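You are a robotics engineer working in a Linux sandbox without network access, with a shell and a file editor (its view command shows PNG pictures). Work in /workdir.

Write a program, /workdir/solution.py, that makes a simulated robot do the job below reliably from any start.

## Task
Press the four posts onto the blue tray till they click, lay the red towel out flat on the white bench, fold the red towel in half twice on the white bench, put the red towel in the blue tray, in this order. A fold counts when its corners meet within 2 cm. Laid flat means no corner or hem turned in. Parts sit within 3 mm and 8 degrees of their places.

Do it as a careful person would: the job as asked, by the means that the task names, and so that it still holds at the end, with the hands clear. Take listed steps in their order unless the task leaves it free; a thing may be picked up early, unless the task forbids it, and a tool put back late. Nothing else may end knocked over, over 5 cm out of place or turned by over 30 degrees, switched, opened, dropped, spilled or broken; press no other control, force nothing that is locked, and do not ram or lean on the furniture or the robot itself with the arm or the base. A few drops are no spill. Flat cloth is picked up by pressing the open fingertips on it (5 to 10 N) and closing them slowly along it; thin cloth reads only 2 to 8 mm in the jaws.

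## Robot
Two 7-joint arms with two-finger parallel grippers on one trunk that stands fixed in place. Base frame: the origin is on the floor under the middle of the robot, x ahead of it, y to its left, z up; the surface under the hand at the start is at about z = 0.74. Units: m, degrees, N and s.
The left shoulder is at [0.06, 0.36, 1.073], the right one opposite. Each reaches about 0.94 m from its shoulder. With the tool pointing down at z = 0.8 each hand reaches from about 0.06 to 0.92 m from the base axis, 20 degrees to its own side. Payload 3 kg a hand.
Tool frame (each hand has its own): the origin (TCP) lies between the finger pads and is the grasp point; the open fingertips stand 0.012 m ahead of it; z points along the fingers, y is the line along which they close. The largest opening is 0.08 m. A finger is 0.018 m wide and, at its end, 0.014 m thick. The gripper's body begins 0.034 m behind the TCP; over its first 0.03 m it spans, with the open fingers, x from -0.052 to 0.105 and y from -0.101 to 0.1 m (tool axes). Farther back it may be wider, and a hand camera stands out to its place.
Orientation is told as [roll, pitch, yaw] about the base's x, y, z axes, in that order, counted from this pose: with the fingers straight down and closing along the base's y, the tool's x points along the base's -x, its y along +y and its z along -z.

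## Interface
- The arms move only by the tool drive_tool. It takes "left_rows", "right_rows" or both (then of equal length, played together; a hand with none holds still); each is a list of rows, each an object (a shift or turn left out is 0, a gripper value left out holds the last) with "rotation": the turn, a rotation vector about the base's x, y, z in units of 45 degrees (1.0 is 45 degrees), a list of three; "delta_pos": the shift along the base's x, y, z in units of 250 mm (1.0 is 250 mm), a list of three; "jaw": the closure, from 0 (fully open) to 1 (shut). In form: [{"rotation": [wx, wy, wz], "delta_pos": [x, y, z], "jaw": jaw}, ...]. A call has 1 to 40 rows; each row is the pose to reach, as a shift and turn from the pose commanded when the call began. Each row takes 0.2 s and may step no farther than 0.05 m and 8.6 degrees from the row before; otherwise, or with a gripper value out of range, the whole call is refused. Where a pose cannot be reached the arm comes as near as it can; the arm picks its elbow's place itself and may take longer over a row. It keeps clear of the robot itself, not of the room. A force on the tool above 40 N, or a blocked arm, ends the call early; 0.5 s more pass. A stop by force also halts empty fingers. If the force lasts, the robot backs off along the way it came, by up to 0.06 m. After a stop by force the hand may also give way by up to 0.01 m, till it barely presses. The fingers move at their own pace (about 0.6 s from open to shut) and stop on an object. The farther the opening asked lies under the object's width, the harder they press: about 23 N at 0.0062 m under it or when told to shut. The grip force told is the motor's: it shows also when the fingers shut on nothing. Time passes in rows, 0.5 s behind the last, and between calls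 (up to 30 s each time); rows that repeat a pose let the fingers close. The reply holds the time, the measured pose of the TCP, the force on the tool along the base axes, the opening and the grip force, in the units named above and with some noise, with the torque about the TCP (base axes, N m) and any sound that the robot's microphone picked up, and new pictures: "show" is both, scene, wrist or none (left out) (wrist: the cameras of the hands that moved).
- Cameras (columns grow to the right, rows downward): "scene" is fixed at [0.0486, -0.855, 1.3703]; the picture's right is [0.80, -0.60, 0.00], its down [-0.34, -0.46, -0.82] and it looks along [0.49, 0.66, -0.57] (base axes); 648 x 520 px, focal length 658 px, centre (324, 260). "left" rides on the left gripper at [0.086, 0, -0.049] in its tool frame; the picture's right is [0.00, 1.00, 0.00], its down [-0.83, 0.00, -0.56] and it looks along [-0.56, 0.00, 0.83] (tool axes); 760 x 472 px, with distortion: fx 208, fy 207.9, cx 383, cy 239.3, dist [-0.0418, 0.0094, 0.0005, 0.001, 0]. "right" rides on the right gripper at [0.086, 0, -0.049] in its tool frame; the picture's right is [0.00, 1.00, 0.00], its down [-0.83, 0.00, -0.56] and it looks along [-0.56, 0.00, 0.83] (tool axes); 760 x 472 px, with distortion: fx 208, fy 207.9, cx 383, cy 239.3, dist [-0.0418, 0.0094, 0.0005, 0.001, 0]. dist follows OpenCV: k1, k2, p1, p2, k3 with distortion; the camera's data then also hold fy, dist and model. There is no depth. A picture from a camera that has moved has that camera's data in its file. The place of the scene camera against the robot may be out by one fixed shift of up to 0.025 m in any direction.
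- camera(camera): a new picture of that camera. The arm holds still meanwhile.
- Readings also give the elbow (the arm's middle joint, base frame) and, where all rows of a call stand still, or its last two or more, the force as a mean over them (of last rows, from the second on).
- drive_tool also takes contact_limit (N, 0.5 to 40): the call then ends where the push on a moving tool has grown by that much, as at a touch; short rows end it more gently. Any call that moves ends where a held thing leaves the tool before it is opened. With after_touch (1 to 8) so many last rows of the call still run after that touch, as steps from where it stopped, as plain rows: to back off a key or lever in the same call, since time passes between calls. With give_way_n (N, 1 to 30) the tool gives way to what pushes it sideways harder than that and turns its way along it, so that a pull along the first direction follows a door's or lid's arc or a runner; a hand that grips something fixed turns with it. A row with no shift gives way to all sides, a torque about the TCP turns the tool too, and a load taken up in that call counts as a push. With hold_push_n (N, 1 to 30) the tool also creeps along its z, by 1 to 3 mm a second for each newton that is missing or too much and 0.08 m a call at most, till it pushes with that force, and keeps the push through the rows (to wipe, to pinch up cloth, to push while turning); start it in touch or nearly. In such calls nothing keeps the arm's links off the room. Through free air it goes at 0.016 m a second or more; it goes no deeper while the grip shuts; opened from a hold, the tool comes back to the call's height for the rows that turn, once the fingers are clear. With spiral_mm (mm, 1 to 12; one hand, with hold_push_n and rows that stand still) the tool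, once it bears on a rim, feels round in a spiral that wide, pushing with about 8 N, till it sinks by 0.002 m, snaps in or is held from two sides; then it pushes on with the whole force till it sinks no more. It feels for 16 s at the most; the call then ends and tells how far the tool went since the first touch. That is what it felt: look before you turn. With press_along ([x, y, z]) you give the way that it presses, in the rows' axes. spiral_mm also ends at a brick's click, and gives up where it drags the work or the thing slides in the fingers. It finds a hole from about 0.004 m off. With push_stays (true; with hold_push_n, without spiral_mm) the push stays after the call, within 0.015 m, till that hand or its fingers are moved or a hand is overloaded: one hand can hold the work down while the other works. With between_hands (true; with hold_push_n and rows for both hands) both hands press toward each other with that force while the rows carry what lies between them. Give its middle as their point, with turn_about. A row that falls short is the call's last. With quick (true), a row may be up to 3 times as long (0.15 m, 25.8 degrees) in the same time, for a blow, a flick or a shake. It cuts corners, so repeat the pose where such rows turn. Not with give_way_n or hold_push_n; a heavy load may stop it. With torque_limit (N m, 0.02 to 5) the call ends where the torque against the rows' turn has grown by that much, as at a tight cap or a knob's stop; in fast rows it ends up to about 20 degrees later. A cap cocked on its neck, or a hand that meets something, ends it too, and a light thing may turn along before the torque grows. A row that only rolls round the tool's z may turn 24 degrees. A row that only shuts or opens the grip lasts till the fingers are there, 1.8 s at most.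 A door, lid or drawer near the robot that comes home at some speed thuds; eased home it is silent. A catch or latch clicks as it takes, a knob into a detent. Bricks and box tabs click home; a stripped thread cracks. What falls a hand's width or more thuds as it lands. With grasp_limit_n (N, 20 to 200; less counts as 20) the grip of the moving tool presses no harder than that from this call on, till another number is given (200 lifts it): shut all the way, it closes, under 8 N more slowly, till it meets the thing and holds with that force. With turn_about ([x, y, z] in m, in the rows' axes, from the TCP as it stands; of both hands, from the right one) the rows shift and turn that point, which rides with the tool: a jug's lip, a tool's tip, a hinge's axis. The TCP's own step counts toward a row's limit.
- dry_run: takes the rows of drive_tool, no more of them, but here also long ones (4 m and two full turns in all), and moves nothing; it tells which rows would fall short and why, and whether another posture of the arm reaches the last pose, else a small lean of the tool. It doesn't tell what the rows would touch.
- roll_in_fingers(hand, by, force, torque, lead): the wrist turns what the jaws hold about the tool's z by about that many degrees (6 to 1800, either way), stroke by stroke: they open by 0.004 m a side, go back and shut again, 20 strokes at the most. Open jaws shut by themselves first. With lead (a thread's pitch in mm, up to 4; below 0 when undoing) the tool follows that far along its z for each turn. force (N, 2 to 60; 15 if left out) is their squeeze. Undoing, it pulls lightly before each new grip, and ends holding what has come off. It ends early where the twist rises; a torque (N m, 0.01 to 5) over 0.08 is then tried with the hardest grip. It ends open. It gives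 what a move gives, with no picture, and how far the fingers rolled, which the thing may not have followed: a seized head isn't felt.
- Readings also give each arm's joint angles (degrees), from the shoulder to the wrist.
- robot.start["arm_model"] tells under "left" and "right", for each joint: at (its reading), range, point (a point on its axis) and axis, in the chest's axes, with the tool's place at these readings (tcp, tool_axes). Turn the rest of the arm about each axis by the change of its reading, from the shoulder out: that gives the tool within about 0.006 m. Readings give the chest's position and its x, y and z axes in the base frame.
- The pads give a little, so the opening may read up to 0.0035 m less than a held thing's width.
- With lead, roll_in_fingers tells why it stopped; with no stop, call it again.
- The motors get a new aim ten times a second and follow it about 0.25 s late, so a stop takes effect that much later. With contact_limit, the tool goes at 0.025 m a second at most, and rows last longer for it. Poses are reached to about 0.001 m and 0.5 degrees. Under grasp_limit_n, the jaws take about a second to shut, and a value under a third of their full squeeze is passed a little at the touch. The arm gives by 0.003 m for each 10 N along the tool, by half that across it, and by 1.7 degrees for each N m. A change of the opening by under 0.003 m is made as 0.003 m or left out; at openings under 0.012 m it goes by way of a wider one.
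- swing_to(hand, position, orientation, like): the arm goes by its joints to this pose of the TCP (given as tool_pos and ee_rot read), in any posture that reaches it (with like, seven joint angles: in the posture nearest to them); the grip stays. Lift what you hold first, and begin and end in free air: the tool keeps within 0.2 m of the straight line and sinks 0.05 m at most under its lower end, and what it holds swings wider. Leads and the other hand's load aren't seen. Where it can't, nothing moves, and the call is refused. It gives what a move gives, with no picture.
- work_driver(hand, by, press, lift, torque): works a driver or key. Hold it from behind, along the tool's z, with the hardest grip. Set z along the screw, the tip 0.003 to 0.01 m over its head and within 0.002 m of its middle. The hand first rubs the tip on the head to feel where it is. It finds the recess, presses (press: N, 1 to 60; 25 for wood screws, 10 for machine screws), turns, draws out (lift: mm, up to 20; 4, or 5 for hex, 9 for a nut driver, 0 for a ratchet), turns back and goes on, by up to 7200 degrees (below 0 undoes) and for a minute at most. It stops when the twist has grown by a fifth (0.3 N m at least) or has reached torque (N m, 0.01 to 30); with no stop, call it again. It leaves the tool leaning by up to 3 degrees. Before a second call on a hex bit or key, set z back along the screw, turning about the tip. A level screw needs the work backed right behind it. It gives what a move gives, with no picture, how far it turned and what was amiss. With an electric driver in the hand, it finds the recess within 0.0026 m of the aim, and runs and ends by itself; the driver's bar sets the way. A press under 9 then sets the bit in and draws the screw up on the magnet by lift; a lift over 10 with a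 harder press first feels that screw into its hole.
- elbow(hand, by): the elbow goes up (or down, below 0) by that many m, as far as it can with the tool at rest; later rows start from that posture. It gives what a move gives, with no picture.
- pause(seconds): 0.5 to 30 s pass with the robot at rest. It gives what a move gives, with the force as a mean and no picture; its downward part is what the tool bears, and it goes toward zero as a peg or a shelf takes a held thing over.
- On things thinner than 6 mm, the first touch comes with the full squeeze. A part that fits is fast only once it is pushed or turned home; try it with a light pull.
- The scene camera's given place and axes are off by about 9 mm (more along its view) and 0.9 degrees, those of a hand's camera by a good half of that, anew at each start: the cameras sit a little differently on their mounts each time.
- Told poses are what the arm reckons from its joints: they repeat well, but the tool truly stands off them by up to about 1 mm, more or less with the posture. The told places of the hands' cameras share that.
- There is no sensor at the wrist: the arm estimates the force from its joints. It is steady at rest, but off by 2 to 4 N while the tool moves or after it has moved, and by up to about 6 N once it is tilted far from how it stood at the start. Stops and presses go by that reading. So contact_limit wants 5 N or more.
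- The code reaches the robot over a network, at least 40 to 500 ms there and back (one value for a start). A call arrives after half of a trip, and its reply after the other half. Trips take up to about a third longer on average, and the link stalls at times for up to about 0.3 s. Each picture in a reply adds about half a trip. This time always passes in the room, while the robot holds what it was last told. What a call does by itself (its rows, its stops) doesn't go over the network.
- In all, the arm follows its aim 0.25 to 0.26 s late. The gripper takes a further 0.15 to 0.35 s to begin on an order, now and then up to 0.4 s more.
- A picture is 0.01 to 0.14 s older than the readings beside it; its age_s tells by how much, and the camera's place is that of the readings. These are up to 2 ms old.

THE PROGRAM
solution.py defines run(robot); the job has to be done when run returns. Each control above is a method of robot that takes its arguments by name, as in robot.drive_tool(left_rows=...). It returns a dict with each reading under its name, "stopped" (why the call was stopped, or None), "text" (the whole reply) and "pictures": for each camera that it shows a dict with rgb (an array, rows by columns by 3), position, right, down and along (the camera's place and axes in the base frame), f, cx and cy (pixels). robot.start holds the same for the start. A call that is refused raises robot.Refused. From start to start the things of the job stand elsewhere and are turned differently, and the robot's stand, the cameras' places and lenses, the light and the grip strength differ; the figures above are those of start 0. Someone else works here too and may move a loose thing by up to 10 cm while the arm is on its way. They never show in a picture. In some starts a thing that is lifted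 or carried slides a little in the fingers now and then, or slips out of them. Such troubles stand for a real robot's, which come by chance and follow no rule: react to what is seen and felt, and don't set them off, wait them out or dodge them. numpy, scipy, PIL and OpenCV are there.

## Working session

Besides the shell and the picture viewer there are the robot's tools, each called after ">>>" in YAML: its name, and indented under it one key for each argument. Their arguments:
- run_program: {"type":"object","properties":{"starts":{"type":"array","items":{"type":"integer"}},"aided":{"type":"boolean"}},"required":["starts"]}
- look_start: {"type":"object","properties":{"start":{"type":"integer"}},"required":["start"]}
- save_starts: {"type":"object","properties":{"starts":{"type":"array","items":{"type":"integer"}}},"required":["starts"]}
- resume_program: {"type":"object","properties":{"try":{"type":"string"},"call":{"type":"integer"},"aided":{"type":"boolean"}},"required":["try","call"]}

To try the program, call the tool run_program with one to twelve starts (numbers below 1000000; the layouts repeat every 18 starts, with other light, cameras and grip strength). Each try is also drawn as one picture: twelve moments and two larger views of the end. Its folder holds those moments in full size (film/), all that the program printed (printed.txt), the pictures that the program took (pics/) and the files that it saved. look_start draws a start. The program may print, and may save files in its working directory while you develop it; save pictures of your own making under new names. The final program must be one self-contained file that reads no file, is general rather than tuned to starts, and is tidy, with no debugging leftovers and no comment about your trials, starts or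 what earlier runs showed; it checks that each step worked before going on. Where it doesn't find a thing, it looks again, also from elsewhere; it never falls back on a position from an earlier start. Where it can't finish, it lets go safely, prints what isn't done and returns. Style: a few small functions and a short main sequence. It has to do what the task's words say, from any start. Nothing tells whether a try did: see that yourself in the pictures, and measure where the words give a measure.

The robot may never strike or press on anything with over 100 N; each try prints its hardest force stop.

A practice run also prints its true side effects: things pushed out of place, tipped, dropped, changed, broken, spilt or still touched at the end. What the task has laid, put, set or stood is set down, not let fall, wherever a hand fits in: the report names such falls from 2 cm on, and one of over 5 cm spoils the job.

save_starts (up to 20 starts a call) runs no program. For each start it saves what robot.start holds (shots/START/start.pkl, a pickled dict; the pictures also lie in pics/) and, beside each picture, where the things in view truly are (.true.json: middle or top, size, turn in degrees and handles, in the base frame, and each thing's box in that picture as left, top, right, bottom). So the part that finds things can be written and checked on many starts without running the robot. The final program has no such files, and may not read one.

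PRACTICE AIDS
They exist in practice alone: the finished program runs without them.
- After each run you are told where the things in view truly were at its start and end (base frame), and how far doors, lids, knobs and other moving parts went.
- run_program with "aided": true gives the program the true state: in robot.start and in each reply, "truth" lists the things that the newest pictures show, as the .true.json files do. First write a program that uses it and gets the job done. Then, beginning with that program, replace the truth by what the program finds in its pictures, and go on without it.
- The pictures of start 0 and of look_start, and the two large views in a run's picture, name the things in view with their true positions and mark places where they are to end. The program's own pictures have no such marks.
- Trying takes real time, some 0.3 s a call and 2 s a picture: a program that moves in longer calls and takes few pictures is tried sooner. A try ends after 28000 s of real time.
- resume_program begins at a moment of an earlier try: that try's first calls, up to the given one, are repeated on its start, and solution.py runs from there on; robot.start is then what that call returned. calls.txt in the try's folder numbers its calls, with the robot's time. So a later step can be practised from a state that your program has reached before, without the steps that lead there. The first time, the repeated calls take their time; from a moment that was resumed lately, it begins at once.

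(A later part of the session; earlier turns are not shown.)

```bash
cd /workdir; cat src/50_cloth.py; cat src/60_towel.py
```

```text
# ---------------------------------------------------------------- handling cloth

PINCH_Z, HOVER = BENCH + 0.016, 0.11
# A pinch has the TCP so far inside the rim, opens the jaws so wide, moves inward so far while they shut and must then
# read at least so much. Its styles are the hand's turn from the rim's outward direction, its added tilt and their cost.
# Fingers that start on the cloth take its top layer only; one that starts beside it scoops up all layers.
Pinch = namedtuple('Pinch', 'inset opening creep least styles')
CORNER_PINCH = Pinch(.02, .04, 0, .0007, [(flip + skew, 0, abs(skew) / 25) for flip in (0, 180) for skew in (0, -30, 30, -60, 60)])
EDGE_PINCH = Pinch(.014, .038, 0, .0007, [(180, 0, 0), (180, -12, .5), (0, 0, .5), (0, 12, 1)])
EDGE_SCOOP = Pinch(.018, .052, .024, .003, [(turn, tilt, abs(tilt) / 20) for turn in (-90, 90) for tilt in (0, -15, 15)])


def leaning(arm, spot, height, yaw):
    """A pose whose fingers lean outward where the arm is stretched, and inward where it is cramped."""
    reach = spot - arm.shoulder
    far, most = np.hypot(np.linalg.norm(reach), height - .1), 22 + 80 * height
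    lean = 250 * (far - np.clip(far, .36, .68)) * unit(reach) @ heading(yaw)
    return np.array([*spot, PINCH_Z + height, yaw, -np.clip(lean, -most, most)])


def above(pose):
    """A pose to hover over a grip, drawn back along the fingers."""
    return raised(pose, HOVER) + [*(HOVER * np.tan(np.radians(pose[4])) * heading(pose[3])), 0, 0, 0]


# A station (x, y, height, facing) places the middle between the hands and turns the held edge to face a way.
# Steps (back, height) lead to the station at which the towel is let go.

def trailing(length):
    """Steps that let a hanging towel down, its free hem first, and draw it out flat."""
    return [(length + .075, length + .03), (length + .035, length - .015), (.045, .012), (0, .004)]


def course(start, end, steps, drift):
    """The stations from a grip on the bench up, round and through the steps; the seventh is the first step."""
    lay = np.array([(*(end[:2] - back * heading(end[3])), height, end[3]) for back, height in steps])
    lifted = start + [drift, drift, 1, 0] * (lay[0] - start)
    return np.array([start + [0, 0, .04, 0], *np.linspace(lifted, lay[0], 6), *lay[1:]])


def carried(arm, grip, start, stations):
    """The poses of a hand that has a grip at one station and keeps it through others."""
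    added = [0, 0, 0, 0, grip[4] - leaning(arm, grip[:2], 0, grip[3])[4]]
    return [leaning(arm, [x, y] + spin(facing - start[3]) @ (grip[:2] - start[:2]), height, grip[3] + facing - start[3]) + added
            for x, y, height, facing in stations]


def plan_together(choices):
    """From each arm's (ways, extra costs, opening), the cheapest plans on which the arms keep apart; or None."""
    plans = {}
    for arm, (ways, extra, opening) in choices.items():
        found = arm.plan(ways, extra, swing=False, opening=opening, alone=True, count=200)
        plans[arm] = list({(way.tobytes(), *np.round(posture[:5] / 30)): (cost, posture, way)
                           for cost, posture, way in found[::-1]}.values())
        if not found:
            return None
    if len(plans) == 1:
        return {arm: min(plans[arm], key=lambda plan: plan[0])}
    paths = densify(np.array([[way[0], *way] for found in plans.values() for _, _, way in found]), .05, 15)
    bodies = []
    for (arm, found), own in zip(plans.items(), np.split(paths, [len(paths) - len(plans[arm])])):
        joints = [np.array([posture for _, posture, _ in found])]
        for poses in own.swapaxes(0, 1):
            joints.append(arm.inverse(poses, joints[-1])[0])
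        centres, radii = arm.spheres(np.hstack(joints).reshape(-1, 7), .04)
        bodies.append(zip(found, centres.reshape(len(found), len(joints), -1, 3)))
    near = []  # DEV
    for (one, ours), (other, theirs) in sorted(itertools.product(*bodies), key=lambda both: both[0][0][0] + both[1][0][0]):
        if gap_between(ours, theirs, radii).min() > 0:
            return dict(zip(plans, (one, other)))
        g = gap_between(ours, theirs, radii); near.append((round(g.min(), 3), int(g.argmin()), len(g), round(one[0], 1), round(other[0], 1), one[2][1, 3:].round().tolist(), other[2][1, 3:].round().tolist()))  # DEV
    log('TOO NEAR', near[0], max(near))  # DEV
    return None


class Hold:
    """One hand or two at the towel's rim, each with its pinch, and the course along which they are to carry it."""

    def __init__(self, cell, places, facing):
        self.cell = cell
        self.corners, self.pinches = ({arm: place[part] for arm, place in places.items()} for part in (0, 1))
        self.spots = {arm: corner.tip - (pinch.inset + pinch.creep) * heading(corner.outward)
                      for arm, (corner, pinch) in places.items()}
        self.start = np.array([*np.mean(list(self.spots.values()), 0), 0, facing])
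        self.stations = self.plans = self.grips = None

    def plan(self, end, steps, drift):
        """Find postures in which the hands can follow the steps to a station. Tells whether there are any."""
        self.stations, choices = course(self.start, end, steps, drift), {}
        for arm, pinch in self.pinches.items():
            ways = []
            for turn, tilt, _ in pinch.styles:
                grip = leaning(arm, self.spots[arm], 0, self.corners[arm].outward + turn) + [0, 0, 0, 0, tilt]
                poses = carried(arm, grip, self.start, self.stations)
                ways.append([above(grip), grip, *poses, above(poses[-1])])
            choices[arm] = ways, [cost for _, _, cost in pinch.styles], pinch.opening
        self.plans = plan_together(choices)
        log('HOLD', [a.name for a in self.spots], self.start, end, self.plans and np.array([p[0] for p in self.plans.values()]))  # DEV
        return self.plans is not None

    def hover(self):
        """Swing the hands over their places. Tells whether they got there."""
        for arm, plan in sorted(self.plans.items(), key=lambda item: -item[0].side):
            if arm.other not in self.plans:
                arm.other.park()
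            if np.isinf(arm.rate_swings(plan[1][None])[0]):
                arm.park()
            if np.isinf(arm.rate_swings(plan[1][None])[0]) or arm.take_up([plan]) is None:
                return False
        return True

    def aim(self, arm, skew):
        """The grip on a hand's place as a close look shows it; None if the towel has been moved."""
        corner, pinch, planned = self.corners[arm], self.pinches[arm], self.plans[arm][2][1]
        seen = Outline(self.cell, arm.look(), corner.tip)
        if pinch is CORNER_PINCH:
            tip = (seen.corner_near(corner.tip, corner.outward, .03) or corner).tip
        else:
            tip, skew = seen.edge_near(corner.tip, corner.outward), 0
        log('AIM', arm.name, skew, tip - corner.tip, np.linalg.norm(seen.rim - tip, axis=1).min())  # DEV
        if np.linalg.norm(seen.rim - tip, axis=1).min() > .015:
            return None
        self.corners[arm] = corner._replace(tip=tip)
        return np.array([*(tip - pinch.inset * heading(corner.outward + skew)), planned[2], planned[3] + skew, planned[4]])

    def work_jaws(self, arms, parts, **options):
        """Take the jaws through parts of their openings, each hand moving as its pinch asks."""
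        rows = {}
        for arm in arms:
            pinch, turn = self.pinches[arm], arm.pose[3] - self.plans[arm][2][1, 3]
            way = pinch.creep * heading(self.corners[arm].outward + turn)
            rows[f'{arm.name}_rows'] = [{'jaw': float(1 - part * pinch.opening / MAX_OPENING),
                                         'delta_pos': [*((part - parts[0]) * way / .25).tolist(), 0.0]} for part in parts]
        self.cell.call('drive_tool', **rows, **options)

    def holds(self, arm):
        return self.pinches[arm].least < arm.read('grip_width') < .02

    def take(self):
        """Press the open fingertips down and close them along the bench; a hand that misses tries again, turned a little."""
        waiting = list(self.plans)
        for skew in (0, 20, -20, 10) if self.hover() else ():
            grips = {arm: self.aim(arm, skew) for arm in waiting}
            if any(grip is None for grip in grips.values()):
                break
            self.work_jaws(grips, [1])
            self.cell.drive({arm: [raised(grip, .03), raised(grip, .006)] for arm, grip in grips.items()}, speed=.1)
            self.work_jaws(grips, [1] * 4 + [*np.linspace(1, 0, 9), 0], hold_push_n=7)
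            if any(arm.read('grip_force') < 8 for arm in grips):
                self.work_jaws(grips, [0, 0])
            self.cell.drive({arm: [raised(arm.pose, .012)] for arm in grips}, speed=.06)
            log('PINCH', [a.name for a in grips], np.array([a.read('grip_width') for a in grips]))  # DEV
            waiting = [arm for arm in self.plans if not self.holds(arm)]
            if not waiting:
                self.settle_grips()
                return True
            self.let_go(waiting, press=False)
        self.let_go([arm for arm in self.plans if arm not in waiting], press=False)
        return False

    def settle_grips(self, slack=.002):
        """Centre the grips on the first station, as far apart as the hands now stand."""
        span = np.linalg.norm(np.ptp([arm.pose[:2] for arm in self.plans], axis=0))
        self.grips = {arm: np.array([*(self.start[:2] + unit(self.spots[arm] - self.start[:2]) * (span - slack) / 2), *way[1, 2:]])
                      for arm, (_, _, way) in self.plans.items()}

    def follow(self, stations, speed=.16):
        """Move without setting the towel swinging, and go on to the end if it slips. Tells whether it is still held."""
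        ways = {arm: carried(arm, grip, self.start, stations) for arm, grip in self.grips.items()}
        if self.cell.drive(ways, speed=speed, ease=5)['stopped']:
            self.cell.drive({arm: poses[-1:] for arm, poses in ways.items()}, speed=speed)
        return all(map(self.holds, ways))

    def stretch(self):
        """Draw the hanging towel taut between the hands."""
        left, right = self.cell.left, self.cell.right
        apart = right.pose[:2] + .58 * unit(left.pose[:2] - right.pose[:2])
        left.move([[*apart, *left.pose[2:]]], speed=.025, contact_limit=7)
        self.settle_grips(.008)
        log('SPAN', np.linalg.norm(left.pose[:2] - right.pose[:2]))  # DEV

    def let_go(self, arms, press=True):
        """Open the jaws, if need be pressing lightly to smooth the pleat, and lift the hands off."""
        if arms:
            self.work_jaws(arms, *([[0] * 4 + [*np.linspace(.3, .9, 5)]] if press else [[.6]]), **({'hold_push_n': 3} if press else {}))
            self.cell.drive({arm: [raised(arm.pose, .035), above(arm.pose)] for arm in arms}, speed=.12)


# ---------------------------------------------------------------- the towel

HALF, QUARTER = np.array([TOWEL[1] / 2, TOWEL[0]]), np.array([TOWEL[0] / 2, TOWEL[1] / 2])
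SQUARE = np.array(list(itertools.product(np.linspace(-.5, .5, 7), repeat=2)))
FLANKS = [(3, 45), (45, 3)]  # the square's points that the hands may take next


def look_at_towel(cell, spot, distance=.4):
    """The towel's whole outline: seen from over a spot, else from over the part in sight or from elsewhere."""
    others = [(cell.front + .27, cell.tray[1] + y) for y in (.45, .1, .7)]
    for _ in range(6):
        arm = cell.right if spot[1] < cell.tray[1] + .15 else cell.left
        arm.other.park()
        view = arm.look_at(spot, distance, tilts=(25, 15, 0, -15))
        towel = Outline(cell, view) if view else None
        if towel and towel.area > .01 and not towel.cut.any() and np.linalg.norm(towel.middle - spot) < .15:
            towel_truth(cell, 'seen')  # DEV
            return towel
        if towel and towel.area > .003:
            spot, distance = towel.middle, min(distance + .05, .5)
        elif others:
            spot = others.pop(0)
    raise Unfinished('the towel was not found')


def strain(arm, spots, height=0):
    reach = np.hypot(np.linalg.norm(spots - arm.shoulder, axis=-1), max(height - .1, 0))
    return np.maximum((reach - .7) / .08, (.44 - reach) / .07).clip(0) ** 2


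def handiest_end(hold, facing, size, steps):
    """The cost of the best place to lay the towel with a size (depth, width), facing a way, and the station there."""
    cell, turn = hold.cell, facing - hold.start[3]
    middles = level_grid(cell.front + np.arange(.1, .45, .015), cell.tray[1] + np.arange(.2, .8, .015))[..., :2].reshape(-1, 2)
    rim = middles[:, None] + (SQUARE * size) @ spin(facing).T
    room = np.min([cell.beside_tray(rim) - .1, cell.before_leaflet(rim, BENCH) - .055,
                   2 * (rim[..., 0] - cell.front - .045), .5 * (cell.end - .2 - rim[..., 1])], axis=(0, 2))
    costs = (np.minimum(room, 0) / .025) ** 2 + (turn / 120) ** 2
    costs += np.min([strain(cell.left, rim[:, a]) + strain(cell.right, rim[:, b]) for a, b in FLANKS], 0)
    ends = middles + (size[0] / 2 - .015) * heading(facing)
    for arm, spot in hold.spots.items():
        hands = ends + spin(turn) @ (spot - hold.start[:2])
        costs += np.max([strain(arm, hands - back * heading(facing), height) for back, height in steps], 0) + strain(arm, spot)
    return costs.min() + np.linalg.norm(ends[costs.argmin()] - hold.start[:2]), np.array([*ends[costs.argmin()], 0, facing])


def best_hold(options, steps, tries, drift):
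    """Of options (cost, end, hold), the cheapest hold that the arms can carry through; or None."""
    for _, end, hold in sorted(options, key=lambda option: option[0])[:tries]:
        if hold.plan(end, steps, drift):
            return hold
    return None


def two_handed(cell, pair, size, steps, behind=None):
    """Options for taking a pair of places (corner, pinch), one in each hand, and laying the towel down from them.
    The spot behind them, if there is one, is to stay behind."""
    options = []
    for right, left in (pair, pair[::-1]):
        across = 90 + wrap(bearing(left[0].tip - right[0].tip) - 90)
        for side in (-90, 90) if abs(across - 90) < 125 else ():
            if behind is None or (left[0].tip - behind) @ heading(across + side) > 0:
                hold = Hold(cell, {cell.right: right, cell.left: left}, across + side)
                for final in range(0, 181, 15):
                    cost, end = handiest_end(hold, final + side, size, steps)
                    options.append((cost + ((final - 90) / 90) ** 2 + ((across - 90) / 120) ** 2, end, hold))
    return options


def hold_by_pair(cell, towel, least):
    """A hold on two corners that seem to end a long hem or, failing that, on two that lie opposite; or None."""
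    ranked, steps = [], trailing(TOWEL[0] - .014)
    for pair in itertools.combinations(towel.corners, 2):
        poorer, better = sorted(pair, key=lambda corner: corner.merit)
        line = better.tip - poorer.tip
        span, merit = np.linalg.norm(line), poorer.merit + better.merit
        if 25 < abs(wrap(better.outward - bearing(line))) < 65 and .45 < span < .54 and better.merit > .5:
            ranked.append((2 + merit - 15 * abs(span - TOWEL[1]), pair))
        elif span > least:
            ranked.append((.5 * merit + 5 * (span - .6), pair))
    log('PAIRS', [(round(m, 2), np.round([c.tip for c in p], 2).tolist()) for m, p in ranked])  # DEV
    return first(best_hold(two_handed(cell, [(corner, CORNER_PINCH) for corner in pair], TOWEL, steps, towel.middle), steps, 4, .7)
                 for _, pair in sorted(ranked, key=lambda item: -item[0])[:3])


def hold_by_one(cell, towel, shunned):
    """A hold on the likeliest of the towel's own corners, or on any spot of its rim; or None."""
    spots = towel.rim[::len(towel.rim) // 8]
    corners = towel.corners + [Corner(spot, bearing(spot - towel.middle), 0, -1) for spot in spots]
    steps, size = trailing(.56), np.array([.58, .2])

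    def promise(corner):
        tried = sum(np.linalg.norm(corner.tip - spot) < .04 for spot in shunned)
        return corner.merit + np.linalg.norm(corner.tip - towel.middle) - .5 * tried

    for corner in sorted(corners, key=promise, reverse=True):
        holds = [Hold(cell, {arm: (corner, CORNER_PINCH)}, corner.outward) for arm in (cell.left, cell.right)]
        options = [(*handiest_end(hold, corner.outward + wrap(facing - corner.outward), size, steps), hold)
                   for hold in holds for facing in (-105, -90, -75, 75, 90, 105)]
        hold = best_hold(options, steps, 4, .7)
        if hold:
            return hold
    return None


def spread_towel(cell, spot):
    """Lay the towel out flat. Hung by one corner it shows the opposite one; hung by these two, it shows the others."""
    shunned = []
    for attempt in range(14):
        towel = look_at_towel(cell, spot)
        corners = towel.as_rectangle(TOWEL, .022)
        if corners and max(corner.blunt for corner in corners) < .013:
            return towel
        hold = hold_by_pair(cell, towel, .54 - .015 * attempt) or hold_by_one(cell, towel, shunned)
        if hold is None:
            break
        spot = towel.middle
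        if hold.take():
            if hold.follow(hold.stations[:7], .22) and len(hold.grips) == 2:
                hold.stretch()
            hold.follow(hold.stations[6:])
            hold.let_go(hold.grips)
            spot = hold.stations[-1, :2] - (.16 if len(hold.grips) == 2 else .28) * heading(hold.stations[-1, 3])
        else:
            shunned += [corner.tip for corner in hold.corners.values()]
    raise Unfinished('the towel could not be laid flat')


def side_middle(one, other):
    """The middle of the rim between two corners that follow each other counterclockwise."""
    return Corner((one.tip + other.tip) / 2, bearing(other.tip - one.tip) - 90, 0, 1)


def fold_towel(cell, towel, size, hems=None):
    """Fold the towel across its length: lift it by the middles of its long sides, and lay it down again.
    If it is already double, hems is the direction of the side on which its layers lie open."""
    folded, steps = np.array([size[1] / 2, size[0]]), trailing(size[1] / 2 - .015)
    for _ in range(3):
        corners = towel.as_rectangle(size, .035)
        if not corners:
            return None
        middles = [side_middle(*corners[1:3]), side_middle(corners[3], corners[0])]
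        pair = [(place, EDGE_SCOOP if hems is not None and abs(wrap(place.outward - hems)) < 90 else EDGE_PINCH) for place in middles]
        hold = best_hold(two_handed(cell, pair, folded, steps), steps, 16, .2)
        if not hold:
            return None
        if hold.take():
            for a in hold.grips: a.look()  # DEV
            held = hold.follow(hold.stations[:7], .18)
            scene(cell, 'hung')  # DEV
            held &= hold.follow(hold.stations[6:], .12)
            scene(cell, 'held')  # DEV
            hold.let_go(hold.grips, press=False)
            end = hold.stations[-1]
            towel = look_at_towel(cell, end[:2] - .45 * folded[0] * heading(end[3]), .3)
            return (towel, end[3]) if held and towel.as_rectangle(folded, .035) else None
        towel = look_at_towel(cell, towel.middle)
    return None
```

```bash
cd /workdir; cat src/40_outline.py; cat dev/x_base.py; cat dev/x6.py; cat build.sh; cat dev/lg.sh
```

```text
# ---------------------------------------------------------------- seeing the towel

PIXEL = 0.0015
Corner = namedtuple('Corner', 'tip outward blunt merit')


class Outline:
    """The towel as a picture from a hand's camera shows it from above: its rim and the corners of that."""

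    def __init__(self, cell, view, near=None, z=BENCH + .004):
        self.origin = np.array([cell.front - .04, cell.tray[1] - .2])
        grid = level_grid(self.origin[0] + np.arange(0, BENCH_DEPTH + .04, PIXEL), np.arange(self.origin[1], cell.end, PIXEL), z)
        r, g, b = np.moveaxis(view.sample(grid), -1, 0) + .01
        pixels = view.pixels(grid)
        fingers = (pixels[..., 1] > 308) & (np.abs(pixels[..., 0] - view.lens[0, 2]) < 190)
        seen = (g > 1) & ~fingers & (view.eye[2] - z > .3 * np.linalg.norm(grid - view.eye, axis=-1))
        redness = cv2.GaussianBlur(np.log(r / g), (0, 0), 1)
        redness -= np.percentile(redness[seen & (b < 1.2 * r) & (g > .6 * np.median(g[seen]))], 30)
        cloth = (seen & (redness > .15) & (b > .72 * g) & (cell.before_leaflet(grid[..., :2], z) > 0)).astype(np.uint8)
        cloth = cv2.morphologyEx(cloth, cv2.MORPH_OPEN, np.ones((2, 2)), anchor=(0, 0), borderValue=0)
        cloth = cv2.morphologyEx(np.pad(cloth, 10), cv2.MORPH_CLOSE, cv2.getStructuringElement(cv2.MORPH_ELLIPSE, (17, 17)))
        rims = cv2.findContours(cloth[10:-10, 10:-10], cv2.RETR_EXTERNAL, cv2.CHAIN_APPROX_NONE)[0]
        if near is not None:
            rims = [rim for rim in rims if cv2.pointPolygonTest(rim, (near - self.origin)[::-1] / PIXEL, True) > -.06 / PIXEL]
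        rim = max(rims, key=cv2.contourArea, default=np.zeros((1, 1, 2), np.int32))
        inside = cv2.drawContours(np.zeros(seen.shape, np.uint8), [rim], 0, 1, cv2.FILLED)
        self.area, self.rim = cv2.contourArea(rim) * PIXEL ** 2, self.origin + PIXEL * rim[:, 0, ::-1]
        self.middle = self.origin + PIXEL * np.argwhere(inside).mean(0)
        self.cut = cv2.erode(seen.astype(np.uint8), np.ones((9, 9)))[rim[:, 0, 1], rim[:, 0, 0]] == 0
        slopes = np.gradient(cv2.GaussianBlur(np.clip(redness, 0, .6), (0, 0), 1.5))
        self.stripes = (slopes[0] + 1j * slopes[1]) * cv2.erode(inside, np.ones((9, 9)))
        self.corners = self.find_corners() if self.area > .001 else []

    def weave(self, spot):
        """Four times the stripes' direction near a spot, as a complex number that is longer the more they agree."""
        low = np.maximum(((spot - self.origin - .033) / PIXEL).astype(int), 0)
        slopes = self.stripes[low[0]:low[0] + 44, low[1]:low[1] + 44]
        return (np.abs(slopes) * np.exp(4j * np.angle(slopes))).sum() / (np.abs(slopes).sum() + 1e-6)

    def find_corners(self):
        """The rim's corners. Merit is near 1 for square ones along the stripes, as the towel's own are if they lie free."""
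        closed = np.vstack([self.rim, self.rim[:1]])
        lengths = np.r_[0, np.cumsum(np.linalg.norm(np.diff(closed, axis=0), axis=1))]
        rim = np.column_stack([np.interp(np.arange(0, lengths[-1], .002), lengths, part) for part in closed.T])
        ahead, behind = (np.roll(rim, shift, 0) - rim for shift in (-18, 18))
        angles = (bearing(behind.T) - bearing(ahead.T)) % 360
        corners = []
        for k in np.flatnonzero((angles < 130) & (angles == minimum_filter1d(angles, 31, mode='wrap'))):
            sides = [np.take(rim, k + way * np.arange(5, 24), 0, mode='wrap') for way in (1, -1)]
            ways = [unit(side[-6:].mean(0) - side[:6].mean(0)) for side in sides]
            meeting = np.linalg.lstsq(np.column_stack([ways[0], -ways[1]]), sides[1].mean(0) - sides[0].mean(0), rcond=None)[0]
            tip = sides[0].mean(0) + meeting[0] * ways[0]
            blunt = np.linalg.norm(tip - rim[k])
            outward, angle = bearing(-ways[0] - ways[1]), abs(wrap(bearing(ways[1]) - bearing(ways[0])))
            weave = -(self.weave(rim[k] - .04 * heading(outward)) * np.exp(-4j * np.radians(outward))).real
            if not self.cut[np.linalg.norm(self.rim - rim[k], axis=1) < .02].any():
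                merit = max(0, .5 + 1.3 * weave - max(abs(angle - 83) - 12, 0) / 50 - 25 * max(blunt - .005, 0))
                corners.append(Corner(rim[k] + (tip - rim[k]) * min(1, .005 / (blunt + 1e-6)), outward, blunt, merit))
        return corners

    def corner_near(self, spot, outward, within):
        """The corner nearest to a spot that points about that way; or None."""
        fitting = [corner for corner in self.corners
                   if np.linalg.norm(corner.tip - spot) < within and abs(wrap(corner.outward - outward)) < 40]
        return min(fitting, key=lambda corner: np.linalg.norm(corner.tip - spot), default=None)

    def edge_near(self, spot, outward):
        """Where the rim crosses the line that runs outward through a spot near it."""
        out, aside = ((self.rim - spot) @ spin(outward)).T
        close = (np.abs(out) < .025) & (np.abs(aside) < .025) & ~self.cut
        return spot + np.median(out[close]) * heading(outward) if close.any() else spot

    def as_rectangle(self, size, slack):
        """The four corners, counterclockwise from a short side on, if the towel lies as a rectangle of this size."""
        middle, length, width, yaw = box_round(self.rim)
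        corners = [self.corner_near(middle + spin(yaw) @ (signs * [length, width] / 2), yaw + bearing(signs), .06)
                   for signs in np.array([(1, -1), (1, 1), (-1, 1), (-1, -1)])]
        if None in corners:
            return None
        tips = np.array([corner.tip for corner in corners])
        sides = np.linalg.norm(np.roll(tips, -1, 0) - tips, axis=1)
        log('RECT', sides, self.area / np.prod(size), np.array([c.blunt for c in corners]))  # DEV
        return corners if np.abs(sides - np.tile(size, 2)).max() < slack and self.area > (1 - 4 * slack) * np.prod(size) else None


def truth_cell(robot, st):
    import json
    s = pickle.load(open(f'/workdir/shots/{st % 18}/start.pkl', 'rb'))
    if 'arm_model' not in robot.start:
        robot.start['arm_model'] = s['arm_model']; robot.start.setdefault('chest position', s['chest position'])
    cell = Cell(robot)
    T = {t['name']: t for c in ('scene', 'left', 'right') for t in json.load(open(f'/workdir/shots/{st % 18}/pics/000_{c}.true.json'))['things']}
    cell.tray = np.array([*T['blue tray']['centre'][:2], T['blue tray']['yaw']])
    cell.front, cell.end = T['white bench']['top'][0] - .338, T['white bench']['top'][1] + .615
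    for a in (cell.left, cell.right): a.yaw = a.read('ee_rot')[2]
    return cell
def towel_truth(cell, tag=''):
    for t in cell.readings.get('truth') or []:
        if t['name'] == 'red towel':
            c = np.array(t['own_corners']); d = lambda i, j: round(float(np.linalg.norm((c[i] - c[j])[:2])) * 1000)
            log('TOWEL', tag, c, t.get('lies_open'), t.get('top_z'), {f'{i}{j}': d(i, j) for i, j in itertools.combinations(range(4), 2) if d(i, j) < 100 and abs(c[i,2]-c[j,2]) < .1}); cell.mid = np.array(t['centre'][:2]); return c
def scene(cell, tag=''):
    p = cell.call('camera', camera='scene')['pictures']['scene']; keep('scene', (p, cell.readings.get('truth'), np.zeros(6), np.zeros(5))); return towel_truth(cell, tag)
def pop():
    L = open('/workdir/dev/queue').read().split('\n'); open('/workdir/dev/queue', 'w').write('\n'.join(L[1:])); log('VARIANT', L[0]); return eval(L[0])
def run(robot):
    try: experiment(robot)
    except Exception: log(traceback.format_exc()); print('FAILED')
def setup(robot):
    cell = truth_cell(robot, 1); cell.fitted = [0, 1, 2, 3]; cell.leaflet = np.array([.825, -.185, 2])
    cell.left.mount = pickle.load(open('/workdir/runs/010_start1/p028_left.pkl', 'rb'))[2]; cell.right.mount = pickle.load(open('/workdir/runs/010_start1/p019_right.pkl', 'rb'))[2]
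    return cell
class TH(Hold):
    def aim(self, arm, skew):
        corner, pinch, planned = self.corners[arm], self.pinches[arm], self.plans[arm][2][1]
        if pinch.creep: skew = 0
        return np.array([*(corner.tip - pinch.inset * heading(corner.outward + skew)), planned[2], planned[3] + skew, planned[4]])
def truth(cell, tag, pic=False):
    if pic: return scene(cell, tag)
    cell.call('camera', camera='scene'); return towel_truth(cell, tag)
def doubling(length):
    return [(-.1, length + .02), (-.06, length - .015), (.005, length - .045), (length / 2 + .005, length / 2 - .025), (.1, .105), (0, .008)]
def top(cell, spot, d=.28):
    cell.right.park(); cell.left.look_at(spot, d, tilts=(25, 15, 0, -15)); return towel_truth(cell, 'END')
def zlay(cell, places, facing, end, length, held, free, press, over=0, drift=.7, pics=True):
    """held, free: arm -> corner indices (or None)"""
    hold = TH(cell, places, facing); steps = doubling(length)
    assert hold.plan(np.array(end), steps, drift)
    assert hold.take()
    truth(cell, 'taken')
    if pics:
        for a in hold.grips: a.look()
    hold.follow(hold.stations[:7], .2); truth(cell, 'hung', pics)
    hold.follow(hold.stations[6:-1], .14); c = truth(cell, 'below', pics)
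    ways = {}; shift = None
    for arm in sorted(hold.grips, key=lambda a: held[a] is None):
        pose = carried(arm, hold.grips[arm], hold.start, hold.stations[-1:])[0]
        if held[arm] is not None:
            tip0 = hold.corners[arm].tip if hold.pinches[arm] is CORNER_PINCH or len(places[arm]) < 3 else None
            rel = spin(end[3] - facing) @ (hold.tips[arm] - hold.spots[arm]) if hasattr(hold, 'tips') else spin(end[3] - facing) @ (TIPS[arm] - hold.spots[arm])
            target = c[free[arm], :2].mean(0) - rel + over * heading(end[3])
            shift = target - pose[:2]; log('SHIFT', arm.name, shift)
        pose[:2] += shift
        ways[arm] = [pose + [*(-.025 * heading(end[3])), .035, 0, 0], pose]
    cell.drive(ways, speed=.1, ease=4); truth(cell, 'placed')
    if pics:
        for a in hold.grips: a.look()
    hold.let_go(hold.grips, press)
    return top(cell, np.array(end[:2]) - .1 * heading(end[3]))
TIPS = {}
def one(cell, end=(.585, .03, 0, -90)):
    c = towel_truth(cell); R, L = cell.right, cell.left
    TIPS.update({R: c[2, :2], L: c[3, :2]})
    P = CORNER_PINCH._replace(styles=[(180 + s, t, abs(s) / 30 - t / 30) for s in (0, 25, -25) for t in (0, -15)])
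    zlay(cell, {R: (Corner(c[2, :2], -134, 0, 1), P), L: (Corner(c[3, :2], -44, 0, 1), P)}, -89, end, .486, {R: [2], L: [3]}, {R: [1], L: [0]}, True, over=.002)
def experiment(robot):
    cell = setup(robot); f, k = pop(); f(cell, **k)
def iron(cell, arm, tip, out, force=6):
    """wipe with the shut fingertips from inside out over a tip"""
    ways = [[raised(g, .08), g, g + [*(.04 * heading(out)), 0, 0, 0]] for g in (leaning(arm, tip - .04 * heading(out), .002, out + t) for t in (90, -90, 0, 180))]
    arm.other.park(); way = arm.swing(ways, opening=.01)
    cell.drive({arm: [raised(way[1], .03)]}, opening=0)
    cell.drive({arm: [way[1], way[2]]}, speed=.06); truth(cell, 'wiped')
    cell.call('drive_tool', **{f'{arm.name}_rows': [{}] * 6}, hold_push_n=force); truth(cell, 'pressed')
    arm.move([raised(arm.pose, .06)]); truth(cell, 'ironed')
def two(cell, irn=True, end=(.53, .2, 0, 180), inn=.03, scoop=(.018, .052, .024), press=False, over=0):
    c = towel_truth(cell); R, L = cell.right, cell.left
    if irn: iron(cell, R, np.array([.401, -.031]), -135); c = towel_truth(cell)
    A = c[[1, 2], :2].mean(0); M = np.array([.408, .212]); TIPS.update({R: A, L: M})
    S = Pinch(*scoop, .003, EDGE_SCOOP.styles)
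    P = CORNER_PINCH._replace(styles=[(180 + s, t, abs(s) / 30 - t / 30) for s in (0, 25, -25, 45, -45) for t in (0, -15)])
    zlay(cell, {R: (Corner(A + [0, inn], 180, 0, 1), S), L: (Corner(M - [0, inn], 180, 0, 1), S)}, 180, end, .35 - .035, {R: [1, 2], L: None}, {R: [0, 3]}, press, over=over)
def line(cell, end=(.73, .11, 0, 0), scoop=(.018, .052, .024), left='pinch', steps=((.34, .2), (.31, .15), (.23, .14), (.04, .012), (0, .004)), dx=(0, 0), pics=True, press=False, edge=.213):
    c = towel_truth(cell); R, L = cell.right, cell.left
    H = c[:, :2].mean(0); F = np.array([H[0] + .004, edge])
    seen = Outline(cell, L.look()); k = seen.as_rectangle(HALF, .04); log('SEEN', k and np.array([q.tip for q in k]))
    F = seen.edge_near(F, 90); log('SEEN', H, F, seen.edge_near(H, -90))
    S = Pinch(*scoop, .002, EDGE_SCOOP.styles)
    hold = TH(cell, {R: (Corner(H + [dx[0], 0], -91, 0, 1), S), L: (Corner(F + [dx[1], 0], 89, 0, 1), EDGE_PINCH if left == 'pinch' else S)}, end[3] - 1)
    assert hold.plan(np.array(end), steps, .2)
    assert hold.take(); truth(cell, 'taken')
    if pics:
        for a in hold.grips: a.look()
    hold.follow(hold.stations[:7], .15); truth(cell, 'hung', pics)
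    if pics:
        for a in hold.grips: a.look()
    hold.follow(hold.stations[6:], .12); truth(cell, 'held')
    hold.let_go(hold.grips, press)
    top(cell, np.array(end[:2]) - .08 * heading(end[3]), .22)
def rel(cell, tag, outs, idx, pic=False):
    c = truth(cell, '') if not pic else None
    if pic:
        for arm in outs: arm.look()
        c = towel_truth(cell)
    for arm, out in outs.items():
        r = np.c_[(c[idx[arm], :2] - arm.pose[:2]) @ spin(out), c[idx[arm], 2] - BENCH]
        log('REL', tag, arm.name, (1000 * r).round().astype(int), 'gap', int(1000 * np.linalg.norm(r[0, :2] - r[1, :2])), 'h', round(1000 * (arm.pose[2] - BENCH)), 'w', arm.read('grip_width'))
def lab(cell, r=(.012, .06), l=(.012, .06), force=5, cycles=1):
    c = towel_truth(cell); R, L = cell.right, cell.left; idx = {R: [1, 2], L: [0, 3]}; outs = {R: -136, L: -46}
    styles = [(180, t, -t / 30) for t in (0, -15)]
    for n in range(cycles):
        c = truth(cell, 'start')
        hold = TH(cell, {a: (Corner(c[idx[a], :2].mean(0), outs[a], 0, 1), Pinch(*v, 0, .0005, styles)) for a, v in ((R, r), (L, l))}, -91)
        assert hold.plan(hold.start, [(.03, .1), (0, .004)], 0)
        if not n: assert hold.hover()
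        grips = {a: hold.aim(a, 0) for a in outs}
        hold.work_jaws(grips, [1])
        cell.drive({arm: [raised(grip, .03), raised(grip, .002)] for arm, grip in grips.items()}, speed=.1); rel(cell, 'before', outs, idx)
        hold.work_jaws(grips, [1] * 4 + [*np.linspace(1, 0, 9), 0], hold_push_n=force); rel(cell, 'closed', outs, idx, True)
        cell.drive({a: [raised(g, .03), raised(g, .12) + [0, .05, 0, 0, 0]] for a, g in grips.items()}, speed=.1); rel(cell, 'lifted', outs, idx, True)
        cell.drive({a: [raised(g, .04) + [0, .02, 0, 0, 0], raised(g, .003)] for a, g in grips.items()}, speed=.1)
        hold.work_jaws(grips, [.6]); cell.drive({a: [raised(g, .05)] for a, g in grips.items()}, speed=.1); rel(cell, 'away', outs, idx, True)
#!/bin/bash
# usage: build.sh [main file] ; final: build.sh final
cd /workdir
if [ "$1" == final ]; then
  cat src/[1-8]*.py src/90_main.py | grep -v '# DEV$' > solution.py
else
  cat src/[1-8]*.py ${1:-src/90_main.py} > solution.py
fi
python3 -c "import ast;ast.parse(open('solution.py').read())" && wc -l solution.py
d=$(ls -d /workdir/runs/* | tail -1); echo $d; grep -E "${1:-TOWEL|PINCH|HOLD|SHIFT|Error|line |VARIANT|REFUSED|NEAR}" $d/log.txt | sed 's/, / /g; s/0\././g' | cut -c1-${2:-220}
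```

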